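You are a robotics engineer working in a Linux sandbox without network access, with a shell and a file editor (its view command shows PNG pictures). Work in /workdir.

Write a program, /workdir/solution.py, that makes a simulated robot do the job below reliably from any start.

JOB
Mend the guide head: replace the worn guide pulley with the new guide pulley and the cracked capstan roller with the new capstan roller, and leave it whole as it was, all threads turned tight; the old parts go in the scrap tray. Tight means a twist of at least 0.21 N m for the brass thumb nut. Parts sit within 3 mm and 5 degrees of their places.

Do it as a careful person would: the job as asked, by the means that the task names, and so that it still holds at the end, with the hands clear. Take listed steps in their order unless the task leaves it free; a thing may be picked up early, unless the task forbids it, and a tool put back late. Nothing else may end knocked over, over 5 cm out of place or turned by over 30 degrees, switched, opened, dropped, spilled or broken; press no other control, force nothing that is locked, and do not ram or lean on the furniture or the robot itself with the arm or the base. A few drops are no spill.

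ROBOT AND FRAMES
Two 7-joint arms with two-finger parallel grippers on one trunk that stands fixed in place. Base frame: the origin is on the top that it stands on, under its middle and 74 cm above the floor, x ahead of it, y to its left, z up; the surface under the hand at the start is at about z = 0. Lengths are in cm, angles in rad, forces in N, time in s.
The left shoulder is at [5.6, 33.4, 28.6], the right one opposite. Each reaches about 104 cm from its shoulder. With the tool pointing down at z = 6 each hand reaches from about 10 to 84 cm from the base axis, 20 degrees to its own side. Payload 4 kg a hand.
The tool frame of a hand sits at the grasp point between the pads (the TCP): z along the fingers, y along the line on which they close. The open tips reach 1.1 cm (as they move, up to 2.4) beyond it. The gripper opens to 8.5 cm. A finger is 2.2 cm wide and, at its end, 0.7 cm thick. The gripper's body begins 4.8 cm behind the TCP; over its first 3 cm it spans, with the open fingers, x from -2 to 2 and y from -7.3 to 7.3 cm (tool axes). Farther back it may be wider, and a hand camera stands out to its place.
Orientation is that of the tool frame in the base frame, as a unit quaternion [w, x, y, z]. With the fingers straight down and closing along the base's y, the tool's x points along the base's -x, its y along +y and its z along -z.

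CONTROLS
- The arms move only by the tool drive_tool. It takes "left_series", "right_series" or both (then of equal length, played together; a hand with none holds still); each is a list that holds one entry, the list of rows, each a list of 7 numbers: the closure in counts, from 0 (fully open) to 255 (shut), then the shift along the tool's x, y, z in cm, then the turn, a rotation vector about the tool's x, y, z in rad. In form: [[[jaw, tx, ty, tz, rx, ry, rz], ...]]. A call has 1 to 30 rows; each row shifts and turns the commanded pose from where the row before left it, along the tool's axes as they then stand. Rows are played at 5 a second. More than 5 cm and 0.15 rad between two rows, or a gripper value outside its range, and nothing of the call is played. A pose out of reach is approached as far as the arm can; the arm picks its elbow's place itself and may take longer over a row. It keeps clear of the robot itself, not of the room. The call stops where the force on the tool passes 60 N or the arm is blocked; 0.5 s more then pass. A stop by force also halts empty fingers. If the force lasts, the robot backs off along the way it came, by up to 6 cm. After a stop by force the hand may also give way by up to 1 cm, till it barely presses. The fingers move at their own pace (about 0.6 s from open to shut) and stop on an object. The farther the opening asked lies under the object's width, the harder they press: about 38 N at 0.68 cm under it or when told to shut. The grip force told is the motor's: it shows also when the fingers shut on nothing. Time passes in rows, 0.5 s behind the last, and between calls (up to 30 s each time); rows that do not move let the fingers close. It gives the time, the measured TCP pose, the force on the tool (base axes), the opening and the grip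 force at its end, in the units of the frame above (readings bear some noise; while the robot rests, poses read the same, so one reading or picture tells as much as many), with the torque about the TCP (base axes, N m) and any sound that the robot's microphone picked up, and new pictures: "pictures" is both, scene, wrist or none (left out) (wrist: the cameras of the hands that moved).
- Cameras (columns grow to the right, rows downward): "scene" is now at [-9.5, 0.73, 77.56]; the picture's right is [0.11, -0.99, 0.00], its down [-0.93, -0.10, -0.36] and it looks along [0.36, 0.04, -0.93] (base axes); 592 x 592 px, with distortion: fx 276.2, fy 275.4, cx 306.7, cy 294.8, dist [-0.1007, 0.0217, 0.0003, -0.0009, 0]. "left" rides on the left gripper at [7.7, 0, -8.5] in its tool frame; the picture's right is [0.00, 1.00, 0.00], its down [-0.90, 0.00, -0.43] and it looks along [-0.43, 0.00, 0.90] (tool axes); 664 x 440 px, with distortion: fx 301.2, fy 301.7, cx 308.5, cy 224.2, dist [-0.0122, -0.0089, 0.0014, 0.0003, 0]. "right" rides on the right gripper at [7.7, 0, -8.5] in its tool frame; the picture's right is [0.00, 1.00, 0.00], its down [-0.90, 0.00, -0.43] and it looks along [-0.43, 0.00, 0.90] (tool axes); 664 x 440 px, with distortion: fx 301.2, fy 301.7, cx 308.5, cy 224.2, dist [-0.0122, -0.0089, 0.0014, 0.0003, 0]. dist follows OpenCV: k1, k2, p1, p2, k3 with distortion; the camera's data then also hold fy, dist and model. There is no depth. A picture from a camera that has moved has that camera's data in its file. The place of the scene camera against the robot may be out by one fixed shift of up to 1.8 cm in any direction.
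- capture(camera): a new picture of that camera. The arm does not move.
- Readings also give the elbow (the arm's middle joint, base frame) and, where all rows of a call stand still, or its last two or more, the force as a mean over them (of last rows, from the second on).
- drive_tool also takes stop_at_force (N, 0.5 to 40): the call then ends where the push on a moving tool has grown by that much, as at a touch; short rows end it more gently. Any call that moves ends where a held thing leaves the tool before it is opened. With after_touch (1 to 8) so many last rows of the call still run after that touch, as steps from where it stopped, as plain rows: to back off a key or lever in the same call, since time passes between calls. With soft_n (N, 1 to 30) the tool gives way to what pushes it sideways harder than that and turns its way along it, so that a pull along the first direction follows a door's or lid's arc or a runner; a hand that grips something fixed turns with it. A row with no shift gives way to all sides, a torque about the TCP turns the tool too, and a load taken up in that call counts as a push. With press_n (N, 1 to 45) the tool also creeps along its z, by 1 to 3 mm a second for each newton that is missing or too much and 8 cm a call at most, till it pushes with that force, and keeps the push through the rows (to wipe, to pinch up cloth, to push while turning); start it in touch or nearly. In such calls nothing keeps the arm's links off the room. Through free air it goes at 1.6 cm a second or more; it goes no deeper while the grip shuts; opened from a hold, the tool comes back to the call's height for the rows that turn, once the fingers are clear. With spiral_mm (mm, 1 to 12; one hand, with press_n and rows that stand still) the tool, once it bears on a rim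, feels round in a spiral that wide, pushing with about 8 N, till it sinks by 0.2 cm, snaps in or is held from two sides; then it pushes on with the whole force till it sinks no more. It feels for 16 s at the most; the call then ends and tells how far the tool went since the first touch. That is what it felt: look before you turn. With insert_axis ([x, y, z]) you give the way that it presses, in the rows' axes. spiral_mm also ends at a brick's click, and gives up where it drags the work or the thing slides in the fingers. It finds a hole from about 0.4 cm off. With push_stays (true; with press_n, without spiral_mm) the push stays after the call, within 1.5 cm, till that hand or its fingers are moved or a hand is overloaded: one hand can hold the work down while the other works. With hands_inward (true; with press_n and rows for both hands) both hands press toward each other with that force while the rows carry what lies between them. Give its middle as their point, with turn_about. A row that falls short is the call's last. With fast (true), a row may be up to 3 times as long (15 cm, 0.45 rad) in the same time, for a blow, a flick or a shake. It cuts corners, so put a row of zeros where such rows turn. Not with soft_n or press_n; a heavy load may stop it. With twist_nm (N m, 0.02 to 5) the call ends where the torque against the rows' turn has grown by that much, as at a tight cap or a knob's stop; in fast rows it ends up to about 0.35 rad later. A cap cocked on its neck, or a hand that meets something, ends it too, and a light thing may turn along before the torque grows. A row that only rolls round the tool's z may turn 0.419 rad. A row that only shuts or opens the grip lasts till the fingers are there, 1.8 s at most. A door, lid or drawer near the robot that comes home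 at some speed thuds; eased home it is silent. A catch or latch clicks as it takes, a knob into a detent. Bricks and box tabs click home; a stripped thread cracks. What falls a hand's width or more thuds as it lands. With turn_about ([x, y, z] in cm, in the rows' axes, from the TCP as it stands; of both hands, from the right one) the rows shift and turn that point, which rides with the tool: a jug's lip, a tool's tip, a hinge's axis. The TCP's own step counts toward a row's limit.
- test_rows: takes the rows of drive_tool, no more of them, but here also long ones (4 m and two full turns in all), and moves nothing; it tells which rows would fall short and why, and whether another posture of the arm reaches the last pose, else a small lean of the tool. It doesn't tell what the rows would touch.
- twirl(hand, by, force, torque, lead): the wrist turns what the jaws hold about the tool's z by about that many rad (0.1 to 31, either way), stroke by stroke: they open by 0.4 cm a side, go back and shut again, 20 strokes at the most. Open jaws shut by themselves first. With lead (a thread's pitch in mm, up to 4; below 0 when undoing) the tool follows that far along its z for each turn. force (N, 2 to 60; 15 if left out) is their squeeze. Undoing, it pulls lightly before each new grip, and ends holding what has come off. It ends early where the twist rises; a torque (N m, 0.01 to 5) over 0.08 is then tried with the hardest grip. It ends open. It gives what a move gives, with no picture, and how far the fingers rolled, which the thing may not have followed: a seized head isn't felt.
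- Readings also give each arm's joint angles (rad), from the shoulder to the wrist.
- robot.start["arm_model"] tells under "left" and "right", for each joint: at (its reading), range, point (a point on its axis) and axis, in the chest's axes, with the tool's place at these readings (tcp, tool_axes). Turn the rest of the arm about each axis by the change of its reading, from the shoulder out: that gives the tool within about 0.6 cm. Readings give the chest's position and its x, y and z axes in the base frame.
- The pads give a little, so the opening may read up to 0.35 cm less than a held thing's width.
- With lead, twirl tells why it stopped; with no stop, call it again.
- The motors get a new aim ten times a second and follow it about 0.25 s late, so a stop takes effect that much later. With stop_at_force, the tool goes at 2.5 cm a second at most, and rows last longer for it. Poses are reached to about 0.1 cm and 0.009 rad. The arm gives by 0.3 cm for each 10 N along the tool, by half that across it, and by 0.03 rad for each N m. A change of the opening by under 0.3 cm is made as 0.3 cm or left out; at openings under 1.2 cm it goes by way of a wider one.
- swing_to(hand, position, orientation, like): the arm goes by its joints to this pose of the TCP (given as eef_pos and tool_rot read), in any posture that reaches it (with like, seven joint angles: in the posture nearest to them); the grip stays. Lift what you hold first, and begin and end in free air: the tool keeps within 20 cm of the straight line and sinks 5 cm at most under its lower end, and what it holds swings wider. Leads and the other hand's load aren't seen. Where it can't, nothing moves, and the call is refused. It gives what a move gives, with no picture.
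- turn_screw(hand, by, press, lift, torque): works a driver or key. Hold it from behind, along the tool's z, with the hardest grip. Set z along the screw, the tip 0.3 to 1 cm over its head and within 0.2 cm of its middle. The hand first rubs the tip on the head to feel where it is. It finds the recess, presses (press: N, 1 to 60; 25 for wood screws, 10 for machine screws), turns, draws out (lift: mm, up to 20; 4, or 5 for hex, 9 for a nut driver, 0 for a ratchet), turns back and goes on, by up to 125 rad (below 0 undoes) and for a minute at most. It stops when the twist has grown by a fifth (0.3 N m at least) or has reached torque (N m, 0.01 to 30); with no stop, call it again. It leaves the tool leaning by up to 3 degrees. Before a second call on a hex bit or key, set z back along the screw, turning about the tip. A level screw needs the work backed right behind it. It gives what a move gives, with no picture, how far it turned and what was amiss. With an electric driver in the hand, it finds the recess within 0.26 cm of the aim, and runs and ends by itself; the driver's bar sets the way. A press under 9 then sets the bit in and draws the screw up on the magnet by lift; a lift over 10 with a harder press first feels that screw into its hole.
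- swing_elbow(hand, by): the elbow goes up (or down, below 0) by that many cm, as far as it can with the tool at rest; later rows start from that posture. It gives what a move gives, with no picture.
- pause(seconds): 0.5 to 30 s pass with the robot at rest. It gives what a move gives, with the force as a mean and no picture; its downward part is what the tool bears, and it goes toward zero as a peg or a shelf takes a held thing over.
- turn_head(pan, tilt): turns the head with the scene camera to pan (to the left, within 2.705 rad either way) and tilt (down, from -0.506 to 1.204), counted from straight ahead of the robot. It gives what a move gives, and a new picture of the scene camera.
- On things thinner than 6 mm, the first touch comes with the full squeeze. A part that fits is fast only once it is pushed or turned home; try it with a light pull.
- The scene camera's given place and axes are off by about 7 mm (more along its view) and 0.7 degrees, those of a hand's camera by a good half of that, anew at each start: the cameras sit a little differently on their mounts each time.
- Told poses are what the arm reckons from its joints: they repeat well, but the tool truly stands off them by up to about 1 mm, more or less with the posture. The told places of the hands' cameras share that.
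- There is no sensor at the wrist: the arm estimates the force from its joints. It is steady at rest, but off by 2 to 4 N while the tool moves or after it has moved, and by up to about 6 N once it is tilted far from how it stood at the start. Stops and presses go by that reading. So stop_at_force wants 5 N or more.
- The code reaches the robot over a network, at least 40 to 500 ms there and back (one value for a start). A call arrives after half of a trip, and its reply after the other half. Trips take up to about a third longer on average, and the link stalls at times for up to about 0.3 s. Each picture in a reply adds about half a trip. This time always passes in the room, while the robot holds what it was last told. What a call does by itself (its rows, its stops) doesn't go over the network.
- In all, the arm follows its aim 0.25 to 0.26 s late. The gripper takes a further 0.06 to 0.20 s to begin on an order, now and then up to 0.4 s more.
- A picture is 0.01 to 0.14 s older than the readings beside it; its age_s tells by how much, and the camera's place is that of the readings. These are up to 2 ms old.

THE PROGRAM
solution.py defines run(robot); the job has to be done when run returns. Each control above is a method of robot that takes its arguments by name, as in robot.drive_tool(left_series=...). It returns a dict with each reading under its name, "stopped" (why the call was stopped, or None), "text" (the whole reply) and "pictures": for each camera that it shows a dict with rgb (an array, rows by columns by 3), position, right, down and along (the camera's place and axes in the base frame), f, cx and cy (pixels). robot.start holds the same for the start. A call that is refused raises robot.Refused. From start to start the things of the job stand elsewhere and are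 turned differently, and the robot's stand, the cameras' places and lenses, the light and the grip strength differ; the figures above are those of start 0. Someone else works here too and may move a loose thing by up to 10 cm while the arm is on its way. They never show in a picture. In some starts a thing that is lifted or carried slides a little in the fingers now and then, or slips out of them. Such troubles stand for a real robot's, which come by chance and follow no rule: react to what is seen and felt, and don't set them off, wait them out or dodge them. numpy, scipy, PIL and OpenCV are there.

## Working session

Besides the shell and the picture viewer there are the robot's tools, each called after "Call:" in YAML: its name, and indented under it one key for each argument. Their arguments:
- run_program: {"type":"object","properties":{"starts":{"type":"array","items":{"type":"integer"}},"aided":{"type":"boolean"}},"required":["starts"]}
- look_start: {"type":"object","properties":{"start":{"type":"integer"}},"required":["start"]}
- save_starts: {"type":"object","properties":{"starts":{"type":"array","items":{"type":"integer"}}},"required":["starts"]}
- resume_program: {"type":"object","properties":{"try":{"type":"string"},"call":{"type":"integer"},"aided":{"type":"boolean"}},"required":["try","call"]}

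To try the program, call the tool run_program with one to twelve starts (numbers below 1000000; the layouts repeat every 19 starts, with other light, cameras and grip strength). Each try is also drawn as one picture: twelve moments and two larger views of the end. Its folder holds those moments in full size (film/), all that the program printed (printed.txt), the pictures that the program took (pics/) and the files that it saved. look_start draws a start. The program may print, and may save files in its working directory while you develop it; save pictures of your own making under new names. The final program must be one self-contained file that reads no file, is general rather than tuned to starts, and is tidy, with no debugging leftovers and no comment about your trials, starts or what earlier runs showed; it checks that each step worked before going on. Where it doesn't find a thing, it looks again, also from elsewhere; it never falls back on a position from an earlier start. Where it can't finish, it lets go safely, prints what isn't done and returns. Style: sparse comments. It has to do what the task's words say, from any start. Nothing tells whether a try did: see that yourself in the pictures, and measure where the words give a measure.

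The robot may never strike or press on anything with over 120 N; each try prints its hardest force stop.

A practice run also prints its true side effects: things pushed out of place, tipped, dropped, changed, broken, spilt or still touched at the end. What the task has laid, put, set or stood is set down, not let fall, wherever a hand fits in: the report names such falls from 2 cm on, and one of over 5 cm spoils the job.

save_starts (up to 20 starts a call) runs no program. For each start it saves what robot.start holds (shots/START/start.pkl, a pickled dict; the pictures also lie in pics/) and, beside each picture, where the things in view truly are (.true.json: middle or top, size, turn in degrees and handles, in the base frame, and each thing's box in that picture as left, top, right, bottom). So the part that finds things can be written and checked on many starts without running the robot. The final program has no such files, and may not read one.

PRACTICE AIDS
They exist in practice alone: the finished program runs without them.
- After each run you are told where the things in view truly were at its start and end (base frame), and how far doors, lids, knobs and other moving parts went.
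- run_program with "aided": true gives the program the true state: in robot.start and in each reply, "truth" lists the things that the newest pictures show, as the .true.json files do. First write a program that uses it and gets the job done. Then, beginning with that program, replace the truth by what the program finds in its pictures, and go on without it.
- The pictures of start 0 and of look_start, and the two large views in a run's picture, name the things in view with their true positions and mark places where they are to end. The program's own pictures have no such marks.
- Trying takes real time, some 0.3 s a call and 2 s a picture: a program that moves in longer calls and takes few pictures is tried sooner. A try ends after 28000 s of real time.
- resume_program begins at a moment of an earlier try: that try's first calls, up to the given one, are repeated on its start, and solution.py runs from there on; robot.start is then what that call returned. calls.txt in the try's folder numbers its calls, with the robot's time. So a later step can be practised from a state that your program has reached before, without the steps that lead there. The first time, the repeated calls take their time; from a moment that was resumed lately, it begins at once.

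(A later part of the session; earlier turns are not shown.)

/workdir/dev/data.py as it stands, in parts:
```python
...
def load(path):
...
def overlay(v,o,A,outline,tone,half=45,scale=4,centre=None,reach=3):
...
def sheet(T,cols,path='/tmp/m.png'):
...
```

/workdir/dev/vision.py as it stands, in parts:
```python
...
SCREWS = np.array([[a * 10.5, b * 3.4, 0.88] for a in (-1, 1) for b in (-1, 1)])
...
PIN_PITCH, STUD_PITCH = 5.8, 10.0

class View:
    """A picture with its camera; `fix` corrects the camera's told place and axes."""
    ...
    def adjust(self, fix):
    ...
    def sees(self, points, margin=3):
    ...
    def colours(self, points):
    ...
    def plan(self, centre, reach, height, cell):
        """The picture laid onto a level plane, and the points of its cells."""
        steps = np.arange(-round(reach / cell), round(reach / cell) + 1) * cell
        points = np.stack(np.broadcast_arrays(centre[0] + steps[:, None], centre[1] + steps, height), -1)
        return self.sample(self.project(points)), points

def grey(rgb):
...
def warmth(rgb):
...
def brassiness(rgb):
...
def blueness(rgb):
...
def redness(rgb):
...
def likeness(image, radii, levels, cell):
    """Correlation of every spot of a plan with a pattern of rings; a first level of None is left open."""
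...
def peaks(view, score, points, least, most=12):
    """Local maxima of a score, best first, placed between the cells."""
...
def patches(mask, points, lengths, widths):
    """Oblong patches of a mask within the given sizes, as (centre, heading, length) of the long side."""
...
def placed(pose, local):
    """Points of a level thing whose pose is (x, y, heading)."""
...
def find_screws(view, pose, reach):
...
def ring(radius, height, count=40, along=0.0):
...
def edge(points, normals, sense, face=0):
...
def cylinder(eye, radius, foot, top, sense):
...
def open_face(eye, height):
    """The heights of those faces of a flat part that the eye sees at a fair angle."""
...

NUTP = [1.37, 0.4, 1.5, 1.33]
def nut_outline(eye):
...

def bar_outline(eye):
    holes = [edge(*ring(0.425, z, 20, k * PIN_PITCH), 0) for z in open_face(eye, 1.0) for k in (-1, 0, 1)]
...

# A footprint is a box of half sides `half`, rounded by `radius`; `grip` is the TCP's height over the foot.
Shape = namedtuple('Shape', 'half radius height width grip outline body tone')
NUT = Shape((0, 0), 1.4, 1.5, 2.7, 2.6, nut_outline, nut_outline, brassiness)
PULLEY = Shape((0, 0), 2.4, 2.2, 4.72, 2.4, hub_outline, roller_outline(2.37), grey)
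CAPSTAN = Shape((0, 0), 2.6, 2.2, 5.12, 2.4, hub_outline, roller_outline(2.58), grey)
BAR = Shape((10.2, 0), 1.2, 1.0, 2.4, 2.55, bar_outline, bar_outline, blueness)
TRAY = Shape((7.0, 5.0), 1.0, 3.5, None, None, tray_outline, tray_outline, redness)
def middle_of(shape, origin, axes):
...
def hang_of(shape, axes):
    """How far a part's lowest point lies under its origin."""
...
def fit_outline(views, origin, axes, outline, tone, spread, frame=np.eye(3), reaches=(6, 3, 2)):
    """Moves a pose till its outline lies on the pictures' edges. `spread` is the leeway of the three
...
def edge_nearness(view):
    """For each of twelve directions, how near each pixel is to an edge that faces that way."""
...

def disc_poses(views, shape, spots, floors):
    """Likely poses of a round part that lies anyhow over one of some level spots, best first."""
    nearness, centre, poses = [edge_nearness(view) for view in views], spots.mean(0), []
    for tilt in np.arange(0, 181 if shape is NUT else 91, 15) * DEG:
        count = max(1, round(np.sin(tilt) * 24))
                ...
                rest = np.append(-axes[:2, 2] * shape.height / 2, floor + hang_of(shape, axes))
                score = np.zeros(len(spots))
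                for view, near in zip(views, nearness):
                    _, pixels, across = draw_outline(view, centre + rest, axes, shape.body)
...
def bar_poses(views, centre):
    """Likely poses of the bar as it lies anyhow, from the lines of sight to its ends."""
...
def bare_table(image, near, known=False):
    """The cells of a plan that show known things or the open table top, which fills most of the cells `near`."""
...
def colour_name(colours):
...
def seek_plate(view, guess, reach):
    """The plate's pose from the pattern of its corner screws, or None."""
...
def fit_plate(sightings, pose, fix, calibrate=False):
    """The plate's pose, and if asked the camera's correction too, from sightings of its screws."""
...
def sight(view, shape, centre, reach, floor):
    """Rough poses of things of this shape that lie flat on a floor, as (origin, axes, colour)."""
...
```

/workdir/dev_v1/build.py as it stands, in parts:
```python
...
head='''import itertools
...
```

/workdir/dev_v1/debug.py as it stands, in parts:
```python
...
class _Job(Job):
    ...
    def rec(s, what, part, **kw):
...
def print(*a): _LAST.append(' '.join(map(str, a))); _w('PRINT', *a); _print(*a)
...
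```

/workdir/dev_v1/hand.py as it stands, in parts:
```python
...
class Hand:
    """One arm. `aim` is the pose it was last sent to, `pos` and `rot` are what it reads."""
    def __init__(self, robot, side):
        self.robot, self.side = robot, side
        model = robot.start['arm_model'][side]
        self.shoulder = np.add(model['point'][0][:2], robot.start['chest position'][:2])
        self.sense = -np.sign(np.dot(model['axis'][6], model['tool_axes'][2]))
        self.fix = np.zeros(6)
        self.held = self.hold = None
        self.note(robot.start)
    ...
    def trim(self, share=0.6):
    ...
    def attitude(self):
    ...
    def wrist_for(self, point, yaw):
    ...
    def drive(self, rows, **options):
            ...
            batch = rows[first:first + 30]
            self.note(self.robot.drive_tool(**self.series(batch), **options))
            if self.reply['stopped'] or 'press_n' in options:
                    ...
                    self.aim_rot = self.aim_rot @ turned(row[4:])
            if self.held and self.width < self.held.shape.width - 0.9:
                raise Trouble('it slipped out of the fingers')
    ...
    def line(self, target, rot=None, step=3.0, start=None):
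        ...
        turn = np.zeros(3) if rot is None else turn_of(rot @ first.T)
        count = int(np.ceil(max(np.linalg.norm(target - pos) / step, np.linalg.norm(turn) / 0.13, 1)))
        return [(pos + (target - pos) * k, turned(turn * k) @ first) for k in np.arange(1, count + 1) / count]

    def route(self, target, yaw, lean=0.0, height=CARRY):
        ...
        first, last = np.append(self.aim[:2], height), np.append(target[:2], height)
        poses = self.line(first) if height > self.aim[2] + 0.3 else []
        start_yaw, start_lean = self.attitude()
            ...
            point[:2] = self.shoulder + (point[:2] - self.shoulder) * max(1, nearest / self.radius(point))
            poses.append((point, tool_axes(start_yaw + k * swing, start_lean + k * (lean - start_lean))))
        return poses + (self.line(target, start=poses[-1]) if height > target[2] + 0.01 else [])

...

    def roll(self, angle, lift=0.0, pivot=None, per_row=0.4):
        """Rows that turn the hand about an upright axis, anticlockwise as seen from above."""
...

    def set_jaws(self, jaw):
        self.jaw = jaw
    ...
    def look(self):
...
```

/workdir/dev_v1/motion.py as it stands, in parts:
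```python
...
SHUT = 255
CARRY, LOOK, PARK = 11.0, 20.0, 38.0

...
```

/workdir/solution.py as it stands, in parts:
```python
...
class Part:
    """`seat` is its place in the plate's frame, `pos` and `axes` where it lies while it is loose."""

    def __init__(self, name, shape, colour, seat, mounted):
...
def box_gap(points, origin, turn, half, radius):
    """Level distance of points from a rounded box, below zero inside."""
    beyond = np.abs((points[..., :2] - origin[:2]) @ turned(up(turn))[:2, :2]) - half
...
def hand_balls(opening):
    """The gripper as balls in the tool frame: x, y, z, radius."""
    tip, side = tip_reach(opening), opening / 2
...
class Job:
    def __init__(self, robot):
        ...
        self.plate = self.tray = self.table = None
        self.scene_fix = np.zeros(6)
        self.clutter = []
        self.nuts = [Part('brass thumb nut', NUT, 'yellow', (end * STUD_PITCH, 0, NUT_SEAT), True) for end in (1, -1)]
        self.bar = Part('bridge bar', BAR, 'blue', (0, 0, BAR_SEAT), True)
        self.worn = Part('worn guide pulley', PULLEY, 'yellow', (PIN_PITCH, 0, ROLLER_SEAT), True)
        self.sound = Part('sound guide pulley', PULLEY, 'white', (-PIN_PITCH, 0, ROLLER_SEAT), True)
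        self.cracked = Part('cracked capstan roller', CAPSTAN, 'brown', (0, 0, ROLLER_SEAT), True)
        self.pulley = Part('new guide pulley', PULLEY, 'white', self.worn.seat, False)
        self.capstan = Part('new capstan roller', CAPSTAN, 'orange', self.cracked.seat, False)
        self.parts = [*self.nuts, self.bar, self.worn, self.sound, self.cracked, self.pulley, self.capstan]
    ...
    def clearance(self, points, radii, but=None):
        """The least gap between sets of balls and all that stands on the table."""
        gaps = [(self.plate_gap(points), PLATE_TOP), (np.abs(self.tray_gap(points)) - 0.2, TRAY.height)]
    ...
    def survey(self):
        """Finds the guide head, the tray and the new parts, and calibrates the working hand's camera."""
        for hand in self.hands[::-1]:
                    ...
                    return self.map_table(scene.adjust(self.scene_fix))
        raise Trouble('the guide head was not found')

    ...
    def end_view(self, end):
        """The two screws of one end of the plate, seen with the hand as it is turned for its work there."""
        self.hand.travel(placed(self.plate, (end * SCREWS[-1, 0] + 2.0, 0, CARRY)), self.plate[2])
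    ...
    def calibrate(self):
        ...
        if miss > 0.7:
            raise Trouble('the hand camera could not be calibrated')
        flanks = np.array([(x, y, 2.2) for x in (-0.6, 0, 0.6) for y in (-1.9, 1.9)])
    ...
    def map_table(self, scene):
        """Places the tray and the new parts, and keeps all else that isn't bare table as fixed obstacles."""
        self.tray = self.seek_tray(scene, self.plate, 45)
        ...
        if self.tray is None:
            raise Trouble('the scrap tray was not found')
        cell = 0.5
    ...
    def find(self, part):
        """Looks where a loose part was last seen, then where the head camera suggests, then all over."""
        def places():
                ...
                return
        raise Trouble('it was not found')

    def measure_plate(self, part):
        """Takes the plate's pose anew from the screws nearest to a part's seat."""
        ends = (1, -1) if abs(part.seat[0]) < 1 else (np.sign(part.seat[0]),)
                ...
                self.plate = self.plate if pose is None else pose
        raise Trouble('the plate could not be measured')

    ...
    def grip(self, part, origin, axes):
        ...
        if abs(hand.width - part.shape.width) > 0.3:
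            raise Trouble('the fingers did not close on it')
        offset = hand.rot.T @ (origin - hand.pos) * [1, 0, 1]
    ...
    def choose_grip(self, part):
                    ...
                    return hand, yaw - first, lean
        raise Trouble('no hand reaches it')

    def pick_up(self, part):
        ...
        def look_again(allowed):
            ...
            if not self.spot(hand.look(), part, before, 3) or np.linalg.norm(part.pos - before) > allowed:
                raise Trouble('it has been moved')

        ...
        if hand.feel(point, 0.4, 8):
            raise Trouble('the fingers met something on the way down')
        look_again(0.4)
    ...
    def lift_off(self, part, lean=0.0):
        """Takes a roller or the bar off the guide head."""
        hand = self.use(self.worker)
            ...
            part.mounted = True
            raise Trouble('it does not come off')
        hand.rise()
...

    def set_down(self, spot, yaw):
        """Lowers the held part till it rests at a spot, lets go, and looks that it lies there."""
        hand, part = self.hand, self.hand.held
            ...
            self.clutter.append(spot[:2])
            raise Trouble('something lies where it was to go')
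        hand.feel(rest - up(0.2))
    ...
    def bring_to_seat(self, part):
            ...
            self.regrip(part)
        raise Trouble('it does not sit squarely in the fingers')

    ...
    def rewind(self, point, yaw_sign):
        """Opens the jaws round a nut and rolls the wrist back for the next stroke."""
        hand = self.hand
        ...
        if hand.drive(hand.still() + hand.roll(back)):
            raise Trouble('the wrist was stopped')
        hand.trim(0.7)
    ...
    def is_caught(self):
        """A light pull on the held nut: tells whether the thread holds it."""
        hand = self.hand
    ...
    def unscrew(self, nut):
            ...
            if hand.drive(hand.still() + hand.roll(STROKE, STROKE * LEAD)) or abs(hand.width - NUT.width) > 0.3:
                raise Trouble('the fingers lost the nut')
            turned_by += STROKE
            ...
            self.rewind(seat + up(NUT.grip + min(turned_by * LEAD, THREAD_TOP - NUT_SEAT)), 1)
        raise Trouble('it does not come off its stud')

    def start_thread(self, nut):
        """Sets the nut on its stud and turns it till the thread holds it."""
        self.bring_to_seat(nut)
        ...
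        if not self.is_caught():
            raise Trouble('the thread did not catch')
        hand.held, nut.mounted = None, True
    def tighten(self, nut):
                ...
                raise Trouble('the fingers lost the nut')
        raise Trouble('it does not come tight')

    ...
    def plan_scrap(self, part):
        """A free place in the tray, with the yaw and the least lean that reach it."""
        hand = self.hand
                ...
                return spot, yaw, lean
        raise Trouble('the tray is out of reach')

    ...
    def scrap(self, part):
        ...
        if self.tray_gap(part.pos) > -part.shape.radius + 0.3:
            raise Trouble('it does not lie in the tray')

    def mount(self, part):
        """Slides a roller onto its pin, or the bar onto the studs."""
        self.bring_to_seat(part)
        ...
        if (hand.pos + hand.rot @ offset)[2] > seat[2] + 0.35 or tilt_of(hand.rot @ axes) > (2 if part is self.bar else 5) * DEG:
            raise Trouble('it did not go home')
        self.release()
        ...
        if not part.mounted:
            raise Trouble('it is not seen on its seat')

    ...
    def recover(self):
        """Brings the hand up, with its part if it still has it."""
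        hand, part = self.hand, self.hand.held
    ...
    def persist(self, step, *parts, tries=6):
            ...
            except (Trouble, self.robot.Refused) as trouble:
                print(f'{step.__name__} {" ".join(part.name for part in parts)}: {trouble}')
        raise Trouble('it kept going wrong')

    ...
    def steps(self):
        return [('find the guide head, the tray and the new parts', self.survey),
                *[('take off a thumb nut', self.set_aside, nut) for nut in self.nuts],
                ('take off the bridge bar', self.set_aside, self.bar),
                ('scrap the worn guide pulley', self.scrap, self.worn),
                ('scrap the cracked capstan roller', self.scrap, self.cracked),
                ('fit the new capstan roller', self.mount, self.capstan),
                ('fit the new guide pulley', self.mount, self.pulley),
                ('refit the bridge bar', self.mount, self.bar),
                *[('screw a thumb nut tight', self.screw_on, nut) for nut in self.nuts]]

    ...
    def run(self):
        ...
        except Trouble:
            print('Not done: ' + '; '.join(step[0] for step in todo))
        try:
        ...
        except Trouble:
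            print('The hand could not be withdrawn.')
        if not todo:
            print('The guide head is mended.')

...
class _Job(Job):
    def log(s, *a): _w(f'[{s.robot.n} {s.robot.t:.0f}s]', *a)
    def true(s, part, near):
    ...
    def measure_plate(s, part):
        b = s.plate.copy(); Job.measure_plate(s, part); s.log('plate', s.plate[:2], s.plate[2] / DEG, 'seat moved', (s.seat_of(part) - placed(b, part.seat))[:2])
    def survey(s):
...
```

View /tmp/m.png

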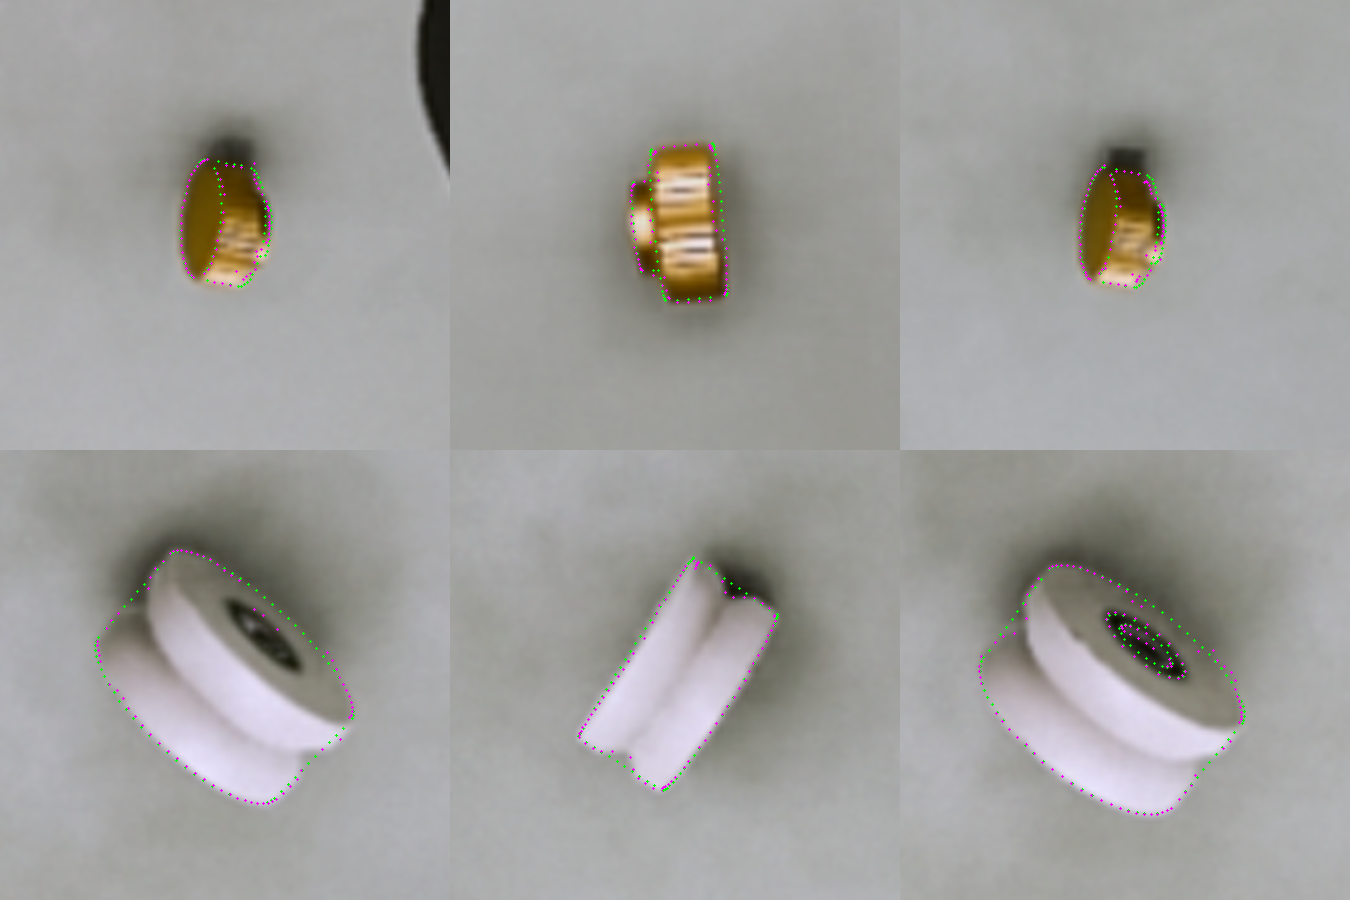

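```bash
cd /workdir; cat > /tmp/t.py <<'E'
from data import *
from vision import *
import vision
R=pickle.load(open(f'runs/017_start20/rec.pkl','rb')); fix=R[-1]['fix']
for P in ([1.37,0.4,1.5,1.33],[1.39,0.4,1.5,1.36],[1.4,0.4,1.5,1.38],[1.38,0.45,1.5,1.38]):
  vision.NUTP[:]=P; T=[]; print(P)
  for r,f in zip(R[:4],['076','083','130','137']):
    v=View(load(f'runs/017_start20/pics/{f}_right.png'),fix)
    if r['what']=='inspect':
        o,A=r['pos']+r['rot']@r['before'][0],r['rot']@r['before'][1]
        for sp in ((0.4,0.06,0.25,0.02,0.1,0),(0.4,0.06,0,0.02,0.1,0),(0.4,0.06,0,0,0,0)):
            F=fit_outline([v],o,A,NUT.outline,NUT.tone,sp,r['rot'])
            print('  hand',r['rot'].T@(F.origin-r['pos']),(r['rot'].T@F.axes)[:2,2]/DEG,round(F.agreement,2))
    else:
        for sp in ((0.6,0.6,0,0,0,0),(0.6,0.6,0.5,0.1,0.1,0)):
            F=fit_outline([v],r['found'],np.eye(3),NUT.outline,NUT.tone,sp); print('  table',F.origin,F.axes[:2,2]/DEG,round(F.agreement,2))
        F=fit_outline([v],r['found'],np.eye(3),NUT.outline,NUT.tone,(0.6,0.6,0,0,0,0))
    T.append(overlay(v,F.origin,F.axes,NUT.outline,NUT.tone,half=48,scale=8))
sheet(T,2)
E
dev/py /tmp/t.py
```

```text
[1.37, 0.4, 1.5, 1.33]
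  hand [-0.191  0.004  3.117] [-3.846  0.027] 0.88
  hand [ 0.251 -0.033  2.6  ] [-6.753  1.407] 0.5
  hand [0.008 0.04  2.6  ] [0.354 0.076] 0.53
  table [26.143 -7.673  0.   ] [0. 0.] 0.62
  table [26.027 -8.645 -1.424] [ 0.672 16.376] 0.77
  hand [-0.344  0.017  3.14 ] [-0.348  0.196] 0.81
  hand [ 0.149 -0.047  2.6  ] [-4.416  1.766] 0.4
  hand [-0.032  0.036  2.6  ] [-0.102 -0.052] 0.56
  table [17.092 16.104  0.   ] [0. 0.] 0.5
  table [17.044 15.646 -1.025] [-2.285 -1.011] 0.78
[1.39, 0.4, 1.5, 1.36]
  hand [-0.239  0.003  3.188] [-4.553  0.222] 0.81
  hand [0.265 0.128 2.6  ] [-7.971 -1.509] 0.46
  hand [-0.025  0.055  2.6  ] [0.354 0.076] 0.39
  table [25.967 -7.817  0.   ] [0. 0.] 0.3
  table [26.033 -8.939 -1.626] [ 0.253 23.89 ] 0.66
  hand [-0.43   0.015  3.267] [-1.01   0.113] 0.85
  hand [ 0.147 -0.082  2.6  ] [-4.891  2.077] 0.45
  hand [-0.06   0.029  2.6  ] [-0.102 -0.052] 0.47
  table [17.102 16.131  0.   ] [0. 0.] 0.47
  table [17.001 15.607 -1.2  ] [ 0.676 -2.373] 0.78
[1.4, 0.4, 1.5, 1.38]
  hand [-0.275  0.006  3.239] [-5.015  0.072] 0.78
  hand [0.261 0.131 2.6  ] [-8.288 -1.072] 0.41
  hand [-0.024  0.032  2.6  ] [0.354 0.076] 0.28
  table [26.138 -7.628  0.   ] [0. 0.] 0.54
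  table [26.001 -8.905 -2.607] [0.827 4.271] 0.92
  hand [-0.456  0.011  3.31 ] [-1.644 -0.007] 0.83
  hand [0.152 0.167 2.6  ] [-5.688 -1.833] 0.5
  hand [-0.081  0.024  2.6  ] [-0.102 -0.052] 0.47
  table [17.113 16.133  0.   ] [0. 0.] 0.44
  table [17.016 15.56  -1.341] [-0.342 -2.883] 0.75
[1.38, 0.45, 1.5, 1.38]
  hand [-0.067  0.022  2.998] [-6.232  0.15 ] 0.75
  hand [ 0.253 -0.001  2.6  ] [-8.732  0.551] 0.58
  hand [0.036 0.032 2.6  ] [0.354 0.076] 0.36
  table [26.116 -7.629  0.   ] [0. 0.] 0.57
  table [26.017 -8.879 -1.61 ] [ 1.073 15.428] 0.83
  hand [-0.254  0.022  3.099] [-3.268  0.11 ] 0.76
  hand [ 0.143 -0.067  2.6  ] [-6.535  2.705] 0.52
  hand [-0.04   0.031  2.6  ] [-0.102 -0.052] 0.53
  table [17.083 16.12   0.   ] [0. 0.] 0.44
  table [16.969 15.68  -1.065] [ 2.276 -3.579] 0.81
```

View /tmp/m.png

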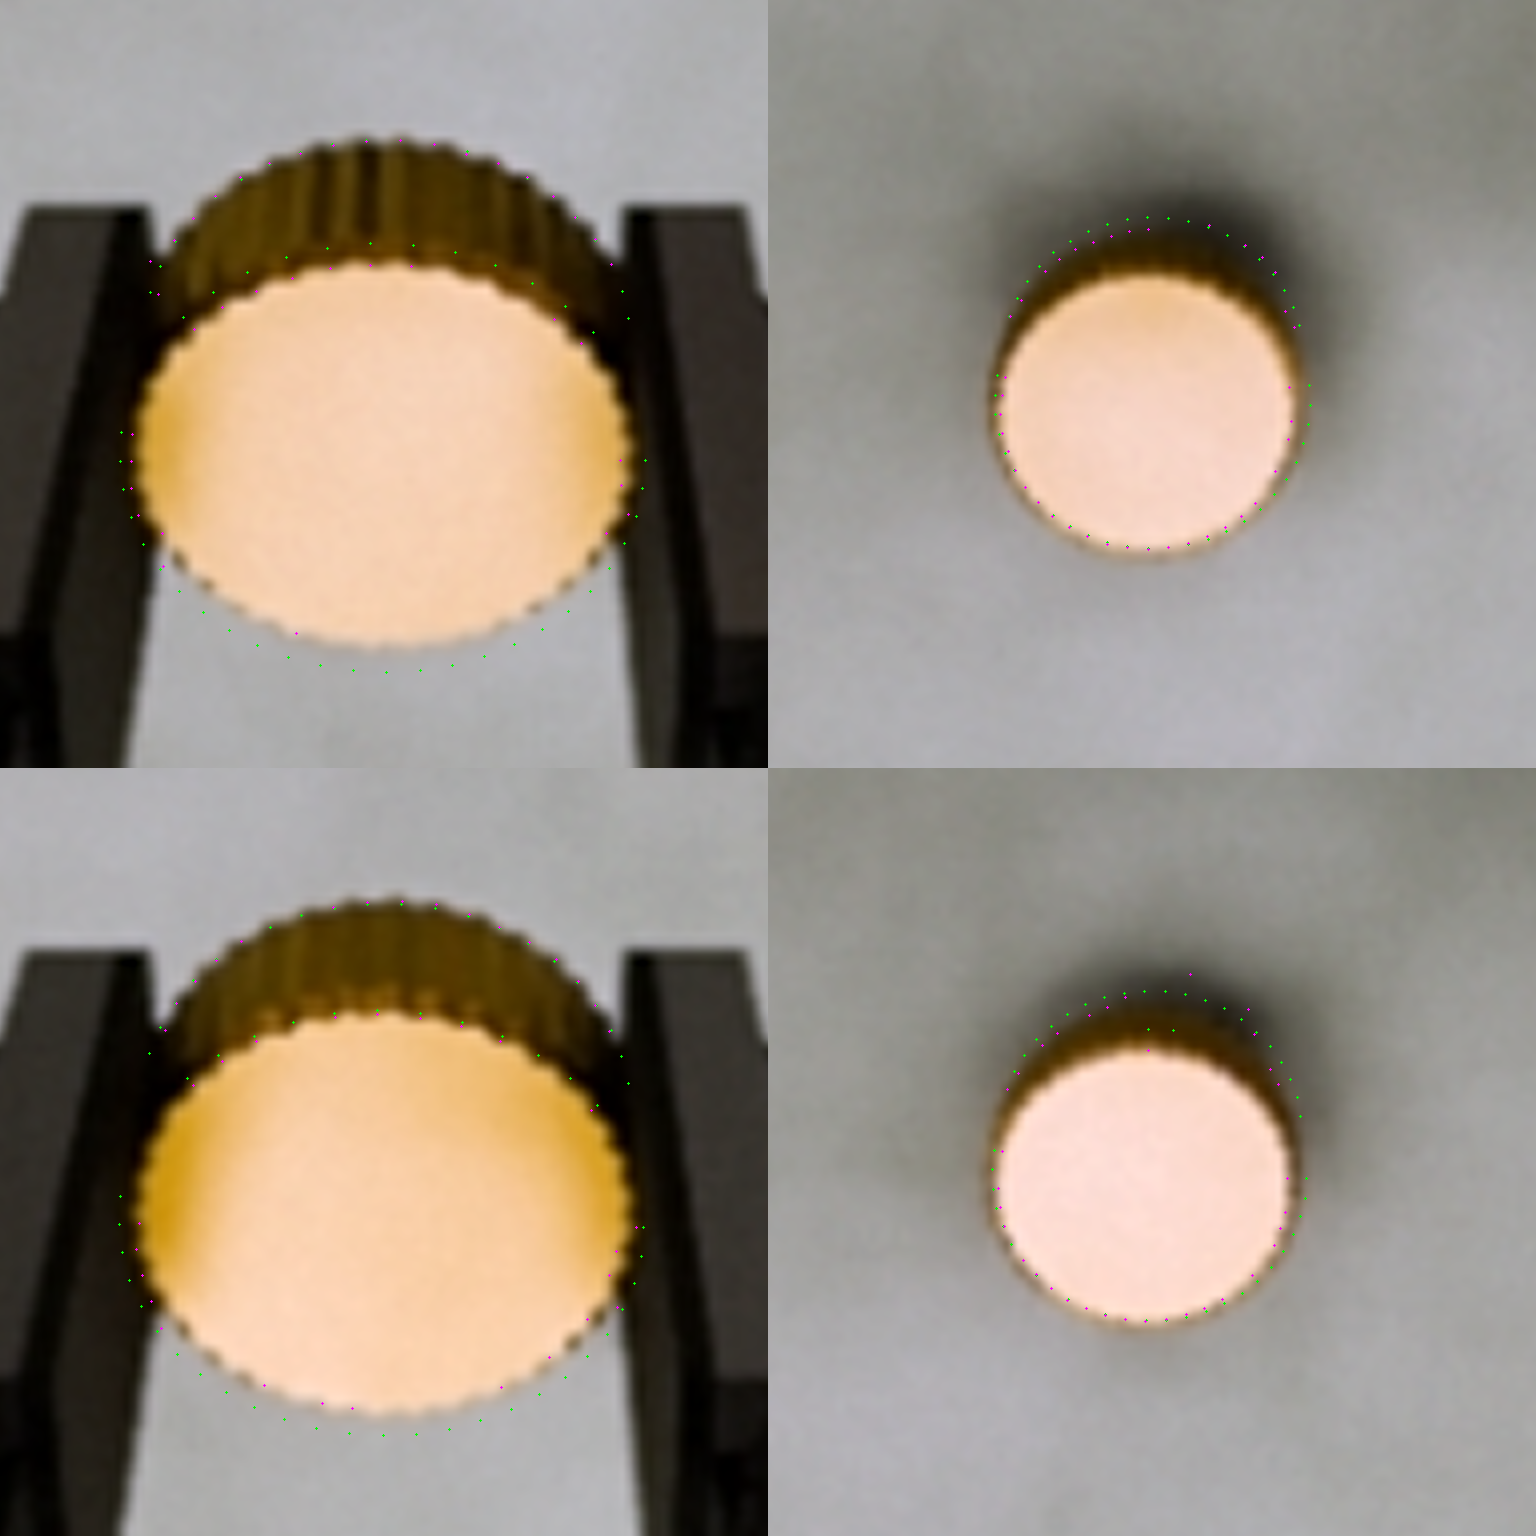

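```bash
cd /workdir; cat > /tmp/t.py <<'E'
from data import *
from vision import *
import vision
R=pickle.load(open(f'runs/017_start20/rec.pkl','rb')); fix=R[-1]['fix']
for rt in (1.26,1.28,1.30,1.32):
  print(rt)
  out=lambda eye: edge(*ring(rt,1.5,60),0)
  for r,f in zip(R[:4],['076','083','130','137']):
    v=View(load(f'runs/017_start20/pics/{f}_right.png'),fix)
    if r['what']=='inspect':
        o,A=r['pos']+r['rot']@r['before'][0],r['rot']@r['before'][1]
        for sp in ((0.4,0.06,0.6,0.02,0.1,0),(0.4,0.06,0.6,0,0,0),(0.4,0.06,0,0,0,0)):
            F=fit_outline([v],o,A,out,NUT.tone,sp,r['rot'])
            print('  hand',r['rot'].T@(F.origin-r['pos']),(r['rot'].T@F.axes)[:2,2]/DEG,round(F.agreement,2))
        low=lambda eye: (lambda e:e[e[:,6:9]@eye>0.3*np.linalg.norm(eye)])(edge(*ring(1.36,0.45,120),-1))
        G=fit_outline([v],F.origin,F.axes,low,NUT.tone,(0,0,1,0,0,0)); print('    low z',0.45+(G.origin-F.origin)[2],G.agreement)
    else:
        for sp in ((0.6,0.6,0,0,0,0),(0.6,0.6,2,0,0,0)):
            F=fit_outline([v],r['found'],np.eye(3),out,NUT.tone,sp); print('  table',F.origin,round(F.agreement,2))
E
dev/py /tmp/t.py
```

```text
1.26
  hand [0.326 0.036 2.394] [-3.513  0.172] 0.93
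  hand [-0.014  0.031  2.727] [0.354 0.076] 0.63
  hand [0.098 0.033 2.6  ] [0.354 0.076] 0.67
    low z 0.5245138832334006 0.8947368421052632
  table [26.066 -7.729  0.   ] 0.77
  table [26.067 -7.602  0.319] 0.97
  hand [0.177 0.041 2.425] [-0.178  0.302] 0.88
  hand [0.167 0.048 2.436] [-0.102 -0.052] 0.95
  hand [0.049 0.045 2.6  ] [-0.102 -0.052] 0.85
    low z 0.5470357216312614 0.9487179487179487
  table [17.023 16.028  0.   ] 0.87
  table [17.034 16.16   0.318] 0.98
1.28
  hand [0.193 0.033 2.566] [-3.423  0.06 ] 0.92
  hand [-0.134  0.024  2.886] [0.354 0.076] 0.8
  hand [0.039 0.03  2.6  ] [0.354 0.076] 0.52
    low z 0.4188113284060016 0.7631578947368421
  table [26.063 -7.727  0.   ] 0.97
  table [26.063 -7.722  0.012] 0.97
  hand [0.051 0.032 2.588] [-0.151  0.385] 0.93
  hand [0.04  0.043 2.602] [-0.102 -0.052] 0.93
  hand [0.041 0.043 2.6  ] [-0.102 -0.052] 0.93
    low z 0.5334015334967297 0.9230769230769231
  table [17.027 16.028  0.   ] 1.0
  table [17.028 16.034  0.013] 0.98
1.3
  hand [0.087 0.025 2.706] [-3.53   0.171] 0.97
  hand [-0.242  0.006  3.024] [0.354 0.076] 0.75
  hand [0.005 0.031 2.6  ] [0.354 0.076] 0.53
    low z 0.35558533903752904 0.8421052631578947
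  table [26.066 -7.729  0.   ] 0.73
  table [26.06  -7.843 -0.295] 0.97
  hand [-0.073  0.03   2.749] [-0.148  0.291] 0.9
  hand [-0.08   0.038  2.755] [-0.102 -0.052] 0.95
  hand [0.032 0.045 2.6  ] [-0.102 -0.052] 0.75
    low z 0.517477578716895 0.9230769230769231
  table [17.022 16.028  0.   ] 0.78
  table [17.022 15.907 -0.292] 0.98
1.32
  hand [-0.026  0.017  2.855] [-3.596  0.257] 0.97
  hand [-0.345  0.008  3.165] [0.354 0.076] 0.77
  hand [-0.021  0.022  2.6  ] [0.354 0.076] 0.5
    low z 0.30967637982102475 0.9210526315789473
  table [26.083 -7.745  0.   ] 0.78
  table [26.057 -7.961 -0.598] 0.98
  hand [-0.19   0.028  2.902] [-0.225  0.183] 0.93
  hand [-0.202  0.032  2.914] [-0.102 -0.052] 0.97
  hand [0.015 0.072 2.6  ] [-0.102 -0.052] 0.48
    low z 0.48526024556240693 0.8461538461538461
  table [17.048 16.028  0.   ] 0.85
  table [17.016 15.78  -0.597] 0.98
```

```bash
cd /workdir; python3 - <<'E'
import re
s=open('dev/vision.py').read()
a=s.index('NUTP = ['); b=s.index('def bar_outline')
s=s[:a]+'''def nut_top(eye):
    return edge(*ring(1.28, 1.5, 60), 0)


def nut_outline(eye):
    rows = [cylinder(eye, 1.35, 0.5, 1.47, -1)]
    collar = cylinder(eye, 0.8, 0, 0.5, 0)
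    collar = collar[collar[:, 2] < 0.5]
    if eye[2] > 0.5:
        points = collar[:, :3]
        through = points + (eye - points) * (0.5 - points[:, 2:]) / (eye[2] - points[:, 2:])
        collar = collar[np.linalg.norm(through[:, :2], axis=1) > 1.55]
    for z in open_face(eye, 1.5):
        top = nut_top(eye)[::2]
        rows.append(top[top[:, 6:9] @ eye > 0.25 * np.linalg.norm(eye)] if z else edge(*ring(0.3, 0, 12), 0))
    return np.vstack([*rows, collar])


'''+s[b:]
s=s.replace("NUT = Shape((0, 0), 1.4, 1.5, 2.7, 2.6, nut_outline, nut_outline","NUT = Shape((0, 0), 1.4, 1.5, 2.7, 2.6, nut_top, nut_outline")
s=s.replace("# A footprint is a box of half sides `half`, rounded by `radius`; `grip` is the TCP's height over the foot.","# A footprint is a box of half sides `half`, rounded by `radius`; `grip` is the TCP's height over the foot.\n# `outline` holds the crisp edges of a part that lies flat, `body` all that shows from any side.")
s=s.replace('''def disc_poses(views, shape, spots, floors):
    """Likely poses of a round part that lies anyhow over one of some level spots, best first."""
    nearness, centre, poses = [edge_nearness(view) for view in views], spots.mean(0), []
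''','''def disc_poses(views, shape, centre, reach, floors, taken):
    """Likely poses of a round part that lies anyhow near a point but at none of the places taken, best first."""
    centre = np.append(centre[:2], 0)
    spots = grid(centre, reach, 0, 0.25).reshape(-1, 3)
    nearness, poses = [edge_nearness(view) for view in views], []
''')
s=s.replace("                score = np.zeros(len(spots))\n","                middles = middle_of(shape, spots + rest, axes)\n                score = -1e3 * np.sum(np.linalg.norm(middles[:, None] - taken, axis=2) < 1.5, 1)\n")
s=s.replace('''        steps = np.arange(-round(reach / cell), round(reach / cell) + 1) * cell
        points = np.stack(np.broadcast_arrays(centre[0] + steps[:, None], centre[1] + steps, height), -1)
''','''        points = grid(centre, reach, height, cell)
''')
s=s.replace('''class View:''','''def grid(centre, reach, height, cell):
    steps = np.arange(-round(reach / cell), round(reach / cell) + 1) * cell
    return np.stack(np.broadcast_arrays(centre[0] + steps[:, None], centre[1] + steps, float(height)), -1)


class View:''')
open('dev/vision.py','w').write(s)

s=open('dev/motion.py').read()
s=s.replace("CARRY, LOOK, PARK = 11.0, 20.0, 38.0","CARRY, CLOSE, LOOK, PARK = 9.6, 11.0, 20.0, 38.0")
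open('dev/motion.py','w').write(s)

s=open('dev/hand.py').read()
s=s.replace("self.held = self.hold = None","self.held = self.hold = self.span = None")
s=s.replace("self.width < self.held.shape.width - 0.9:","self.width < self.span - 0.6:")
s=s.replace("np.linalg.norm(turn) / 0.13, 1)))\n        return","np.linalg.norm(turn) / 0.14, 1)))\n        return")
s=s.replace("poses = self.line(first) if height > self.aim[2] + 0.3 else []","poses = [(self.aim, self.aim_rot)] + (self.line(first) if height > self.aim[2] + 0.3 else [])")
s=s.replace("""            poses.append((point, tool_axes(start_yaw + k * swing, start_lean + k * (lean - start_lean))))
        return poses + (""","""            rot = tool_axes(start_yaw + k * swing, start_lean + k * (lean - start_lean))
            poses += self.line(point, rot, 4.0, poses[-1])
        return poses[1:] + (""")
a=s.index("    def roll("); b=s.index("    def set_jaws")
s=s[:a]+'''    def roll(self, angle, lift=0.0, per_row=0.4):
        """Rows that roll the upright hand, anticlockwise as seen from above."""
        count = int(np.ceil(abs(angle) / per_row))
        return [[self.jaw, 0, 0, -lift / count, 0, 0, -angle / count] for _ in range(count)]

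    def orbit(self, angle, pivot):
        """Rows that turn the hand about an upright axis, anticlockwise as seen from above."""
        turns = [turned(up(angle * k / 30)) for k in range(1, 31)]
        return self.rows([(pivot + turn @ (self.aim - pivot), turn @ self.aim_rot) for turn in turns])

'''+s[b:]
open('dev/hand.py','w').write(s)
E
cat > dev/job.py <<'E'
from hand import *

ROLLER_SEAT, BAR_SEAT, NUT_SEAT = 1.2, 3.6, 4.6
PIN_TOP, STUD_TOP, THREAD_TOP = 4.3, 5.3, 5.2
PLATE_TOP, TRAY_FLOOR = 0.8, 0.4
LEAD = 0.1 / (2 * np.pi)
STROKE, FIRST_STROKE = 265 * DEG, 250 * DEG
TIGHT = 0.3
LEANS = np.array([0, -15, 15, -25, 30, -35, 45, 60]) * DEG

Grip = namedtuple('Grip', 'cost room hand turn lean opening')


class Part:
    """`seat` is its place in the plate's frame, `pos` and `axes` where it lies while it is loose.
    It counts as `fallen` till it has been seen to lie flat."""

    def __init__(self, name, shape, colour, seat, mounted):
        self.name, self.shape, self.colour, self.mounted = name, shape, colour, mounted
        self.seat = np.array(seat, float)
        self.pos, self.axes, self.fallen = None, np.eye(3), False


def box_gap(points, origin, turn, half, radius):
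    """Level distance of points from a rounded box, below zero inside."""
    beyond = np.abs((points[..., :2] - origin[:2]) @ turned(up(turn))[:2, :2]) - half
    return np.linalg.norm(np.maximum(beyond, 0), axis=-1) + np.minimum(beyond.max(-1), 0) - radius


def hand_balls(opening):
    """The gripper as balls in the tool frame: x, y, z, radius."""
    tip, side = tip_reach(opening), opening / 2
    finger = [(0.6, side + 0.4, tip - 0.5, 0.6), (-0.6, side + 0.4, tip - 0.5, 0.6), (0, side + 0.9, tip - 2.5, 1.2),
              (0, side + 1.6, tip - 5, 1.5), (0, side / 2 + 3.4, -6, 2.0)]
    body = [(0, 0, -10, 4.5), (7.7, 0, -9.5, 3.5), (0, 0, -18, 5.0), (0, 0, -28, 5.0)]
    return np.array([(x, sign * y, z, r) for x, y, z, r in finger for sign in (-1, 1)] + body)


def grasp_point(shape, origin, axes, rot):
    """Where the TCP goes to take a part, with the lowest corner of the fingers just over its lowest point."""
    fingers, middle = rot[:, 2], middle_of(shape, origin, axes)
    height = origin[2] - hang_of(shape._replace(half=(0, 0)), axes) \
        + shape.grip * -fingers[2] + 1.1 * np.linalg.norm(fingers[:2])
    return middle - fingers * max((middle[2] - height) / fingers[2], shape.grip - shape.height / 2 - 0.35)


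def span_of(shape, axes, rot):
    """The opening at which fingers turned like this stop on a part."""
    return shape.height if abs(rot[:, 1] @ axes[:, 2]) > 0.7 else shape.width


def tilt_of(axes):
    return float(np.arccos(np.clip(axes[2, 2], -1, 1)))


def resting_leans(shape, axes):
    """For a part with these axes in the tool frame, the leans to set it down with, as (cost, lean), best first.
    It should come to lie flat; failing that, it should at least stand on its edge."""
    if shape is BAR:
        level = np.arctan(axes[2, 0] / axes[0, 0])
        return [(1.2 * abs(level), level)]
    upright, options = np.arctan2(axes[0, 2], -axes[2, 2]), []
    for lean in set(np.clip(wrap(upright + np.arange(-180, 180, 15) * DEG), LEANS.min(), LEANS.max())):
        tilt = tilt_of(tool_axes(0, lean) @ axes) / DEG
        tilt = tilt if shape is NUT else min(tilt, 180 - tilt)
        cost = tilt / 20 if tilt < 32 else 3.5 + abs(tilt - 90) / 10 if abs(tilt - 90) < 13 else 8
        options.append((cost + 1.2 * abs(lean), lean))
    return sorted(options)


class Job:
    def __init__(self, robot):
        self.robot = robot
        self.hands = [Hand(robot, 'right'), Hand(robot, 'left')]
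        self.hand = self.worker = self.hands[0]
        self.plate = self.tray = self.table = None
        self.scene_fix = np.zeros(6)
        self.clutter = []
        self.nuts = [Part('brass thumb nut', NUT, 'yellow', (end * STUD_PITCH, 0, NUT_SEAT), True) for end in (1, -1)]
        self.bar = Part('bridge bar', BAR, 'blue', (0, 0, BAR_SEAT), True)
        self.worn = Part('worn guide pulley', PULLEY, 'yellow', (PIN_PITCH, 0, ROLLER_SEAT), True)
        self.sound = Part('sound guide pulley', PULLEY, 'white', (-PIN_PITCH, 0, ROLLER_SEAT), True)
        self.cracked = Part('cracked capstan roller', CAPSTAN, 'brown', (0, 0, ROLLER_SEAT), True)
        self.pulley = Part('new guide pulley', PULLEY, 'white', self.worn.seat, False)
        self.capstan = Part('new capstan roller', CAPSTAN, 'orange', self.cracked.seat, False)
        self.parts = [*self.nuts, self.bar, self.worn, self.sound, self.cracked, self.pulley, self.capstan]

    # ---- Where things are

    def seat_of(self, part):
        return placed(self.plate, part.seat)

    def pose_of(self, part):
        return (self.seat_of(part), turned(up(self.plate[2]))) if part.mounted else (part.pos, part.axes)

    def others(self, part):
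        """The parts other than this one whose places are known."""
        return [other for other in self.parts
                if other not in (part, self.hand.held) and (other.mounted or other.pos is not None)]

    def tray_gap(self, points):
        return box_gap(points, self.tray, self.tray[2], TRAY.half, TRAY.radius)

    def plate_gap(self, points):
        return box_gap(points, self.plate, self.plate[2], (11.8, 4.5), 0)

    def floor_at(self, point):
        return TRAY_FLOOR if self.tray_gap(point) < 0 else PLATE_TOP if self.plate_gap(point) < 0 else 0.0

    def room_at(self, points):
        """The level distances from all fixed obstacles and from the large ones."""
        corner, cell, room = self.table
        cells = np.clip(np.round((points[..., :2] - corner) / cell).astype(int), 0, room.shape[1] - 1)
        return room[:, cells[..., 0], cells[..., 1]]

    def clearance(self, points, radii, but):
        """The least gap between sets of balls and all that stands on the table."""
        gaps = [(self.plate_gap(points), PLATE_TOP), (np.abs(self.tray_gap(points)) - 0.2, TRAY.height)]
        gaps += [(box_gap(points, spot, 0, (0, 0), 2.6), 2.2) for spot in self.clutter]
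        for along, radius, top in ((STUD_PITCH, 0.8, STUD_TOP), (PIN_PITCH, 0.5, PIN_TOP), (0, 0.5, PIN_TOP)):
            gaps += [(box_gap(points, placed(self.plate, (x, 0, 0)), 0, (0, 0), radius), top) for x in {along, -along}]
        for part in self.others(but):
            origin, axes = self.pose_of(part)
            gaps.append((box_gap(points, origin, heading(axes[:, 0]), part.shape.half, part.shape.radius),
                         origin[2] + part.shape.height))
        least = np.min([np.where(points[..., 2] > top, np.hypot(np.maximum(gap, 0), points[..., 2] - top), gap)
                        for gap, top in gaps], axis=0)
        return np.min(np.minimum(least, self.room_at(points)[0]) - radii, axis=-1)

    # ---- Looking

    def use(self, hand):
        if hand is not self.hand:
            self.hand.park()
            self.hand = hand
        return hand

    def overview(self, pan=0.0, tilt=1.2):
        return View(self.robot.turn_head(pan=pan, tilt=tilt)['pictures']['scene'], self.scene_fix)

    def look_over(self, point, height=LOOK, wrist=None):
        """A hand camera's picture of a point, from as nearly above it as the arm has reach and room."""
        hand, point = self.hand, point[:2]
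        if self.table:
            way = np.linspace(self.plate[:2], point, 60)
            point = way[np.argmax(np.append(self.room_at(way[1:])[1] < 11.5, True))]
        radius = hand.radius(point)
        spot = np.append(hand.shoulder + (point - hand.shoulder) * np.clip(radius, 26, 66) / radius, height)
        if wrist is None:
            wrist = np.clip(hand.wrist_for(spot, hand.attitude()[0]), -2.2, 2.2) if 22 < radius < 66 else 0.0
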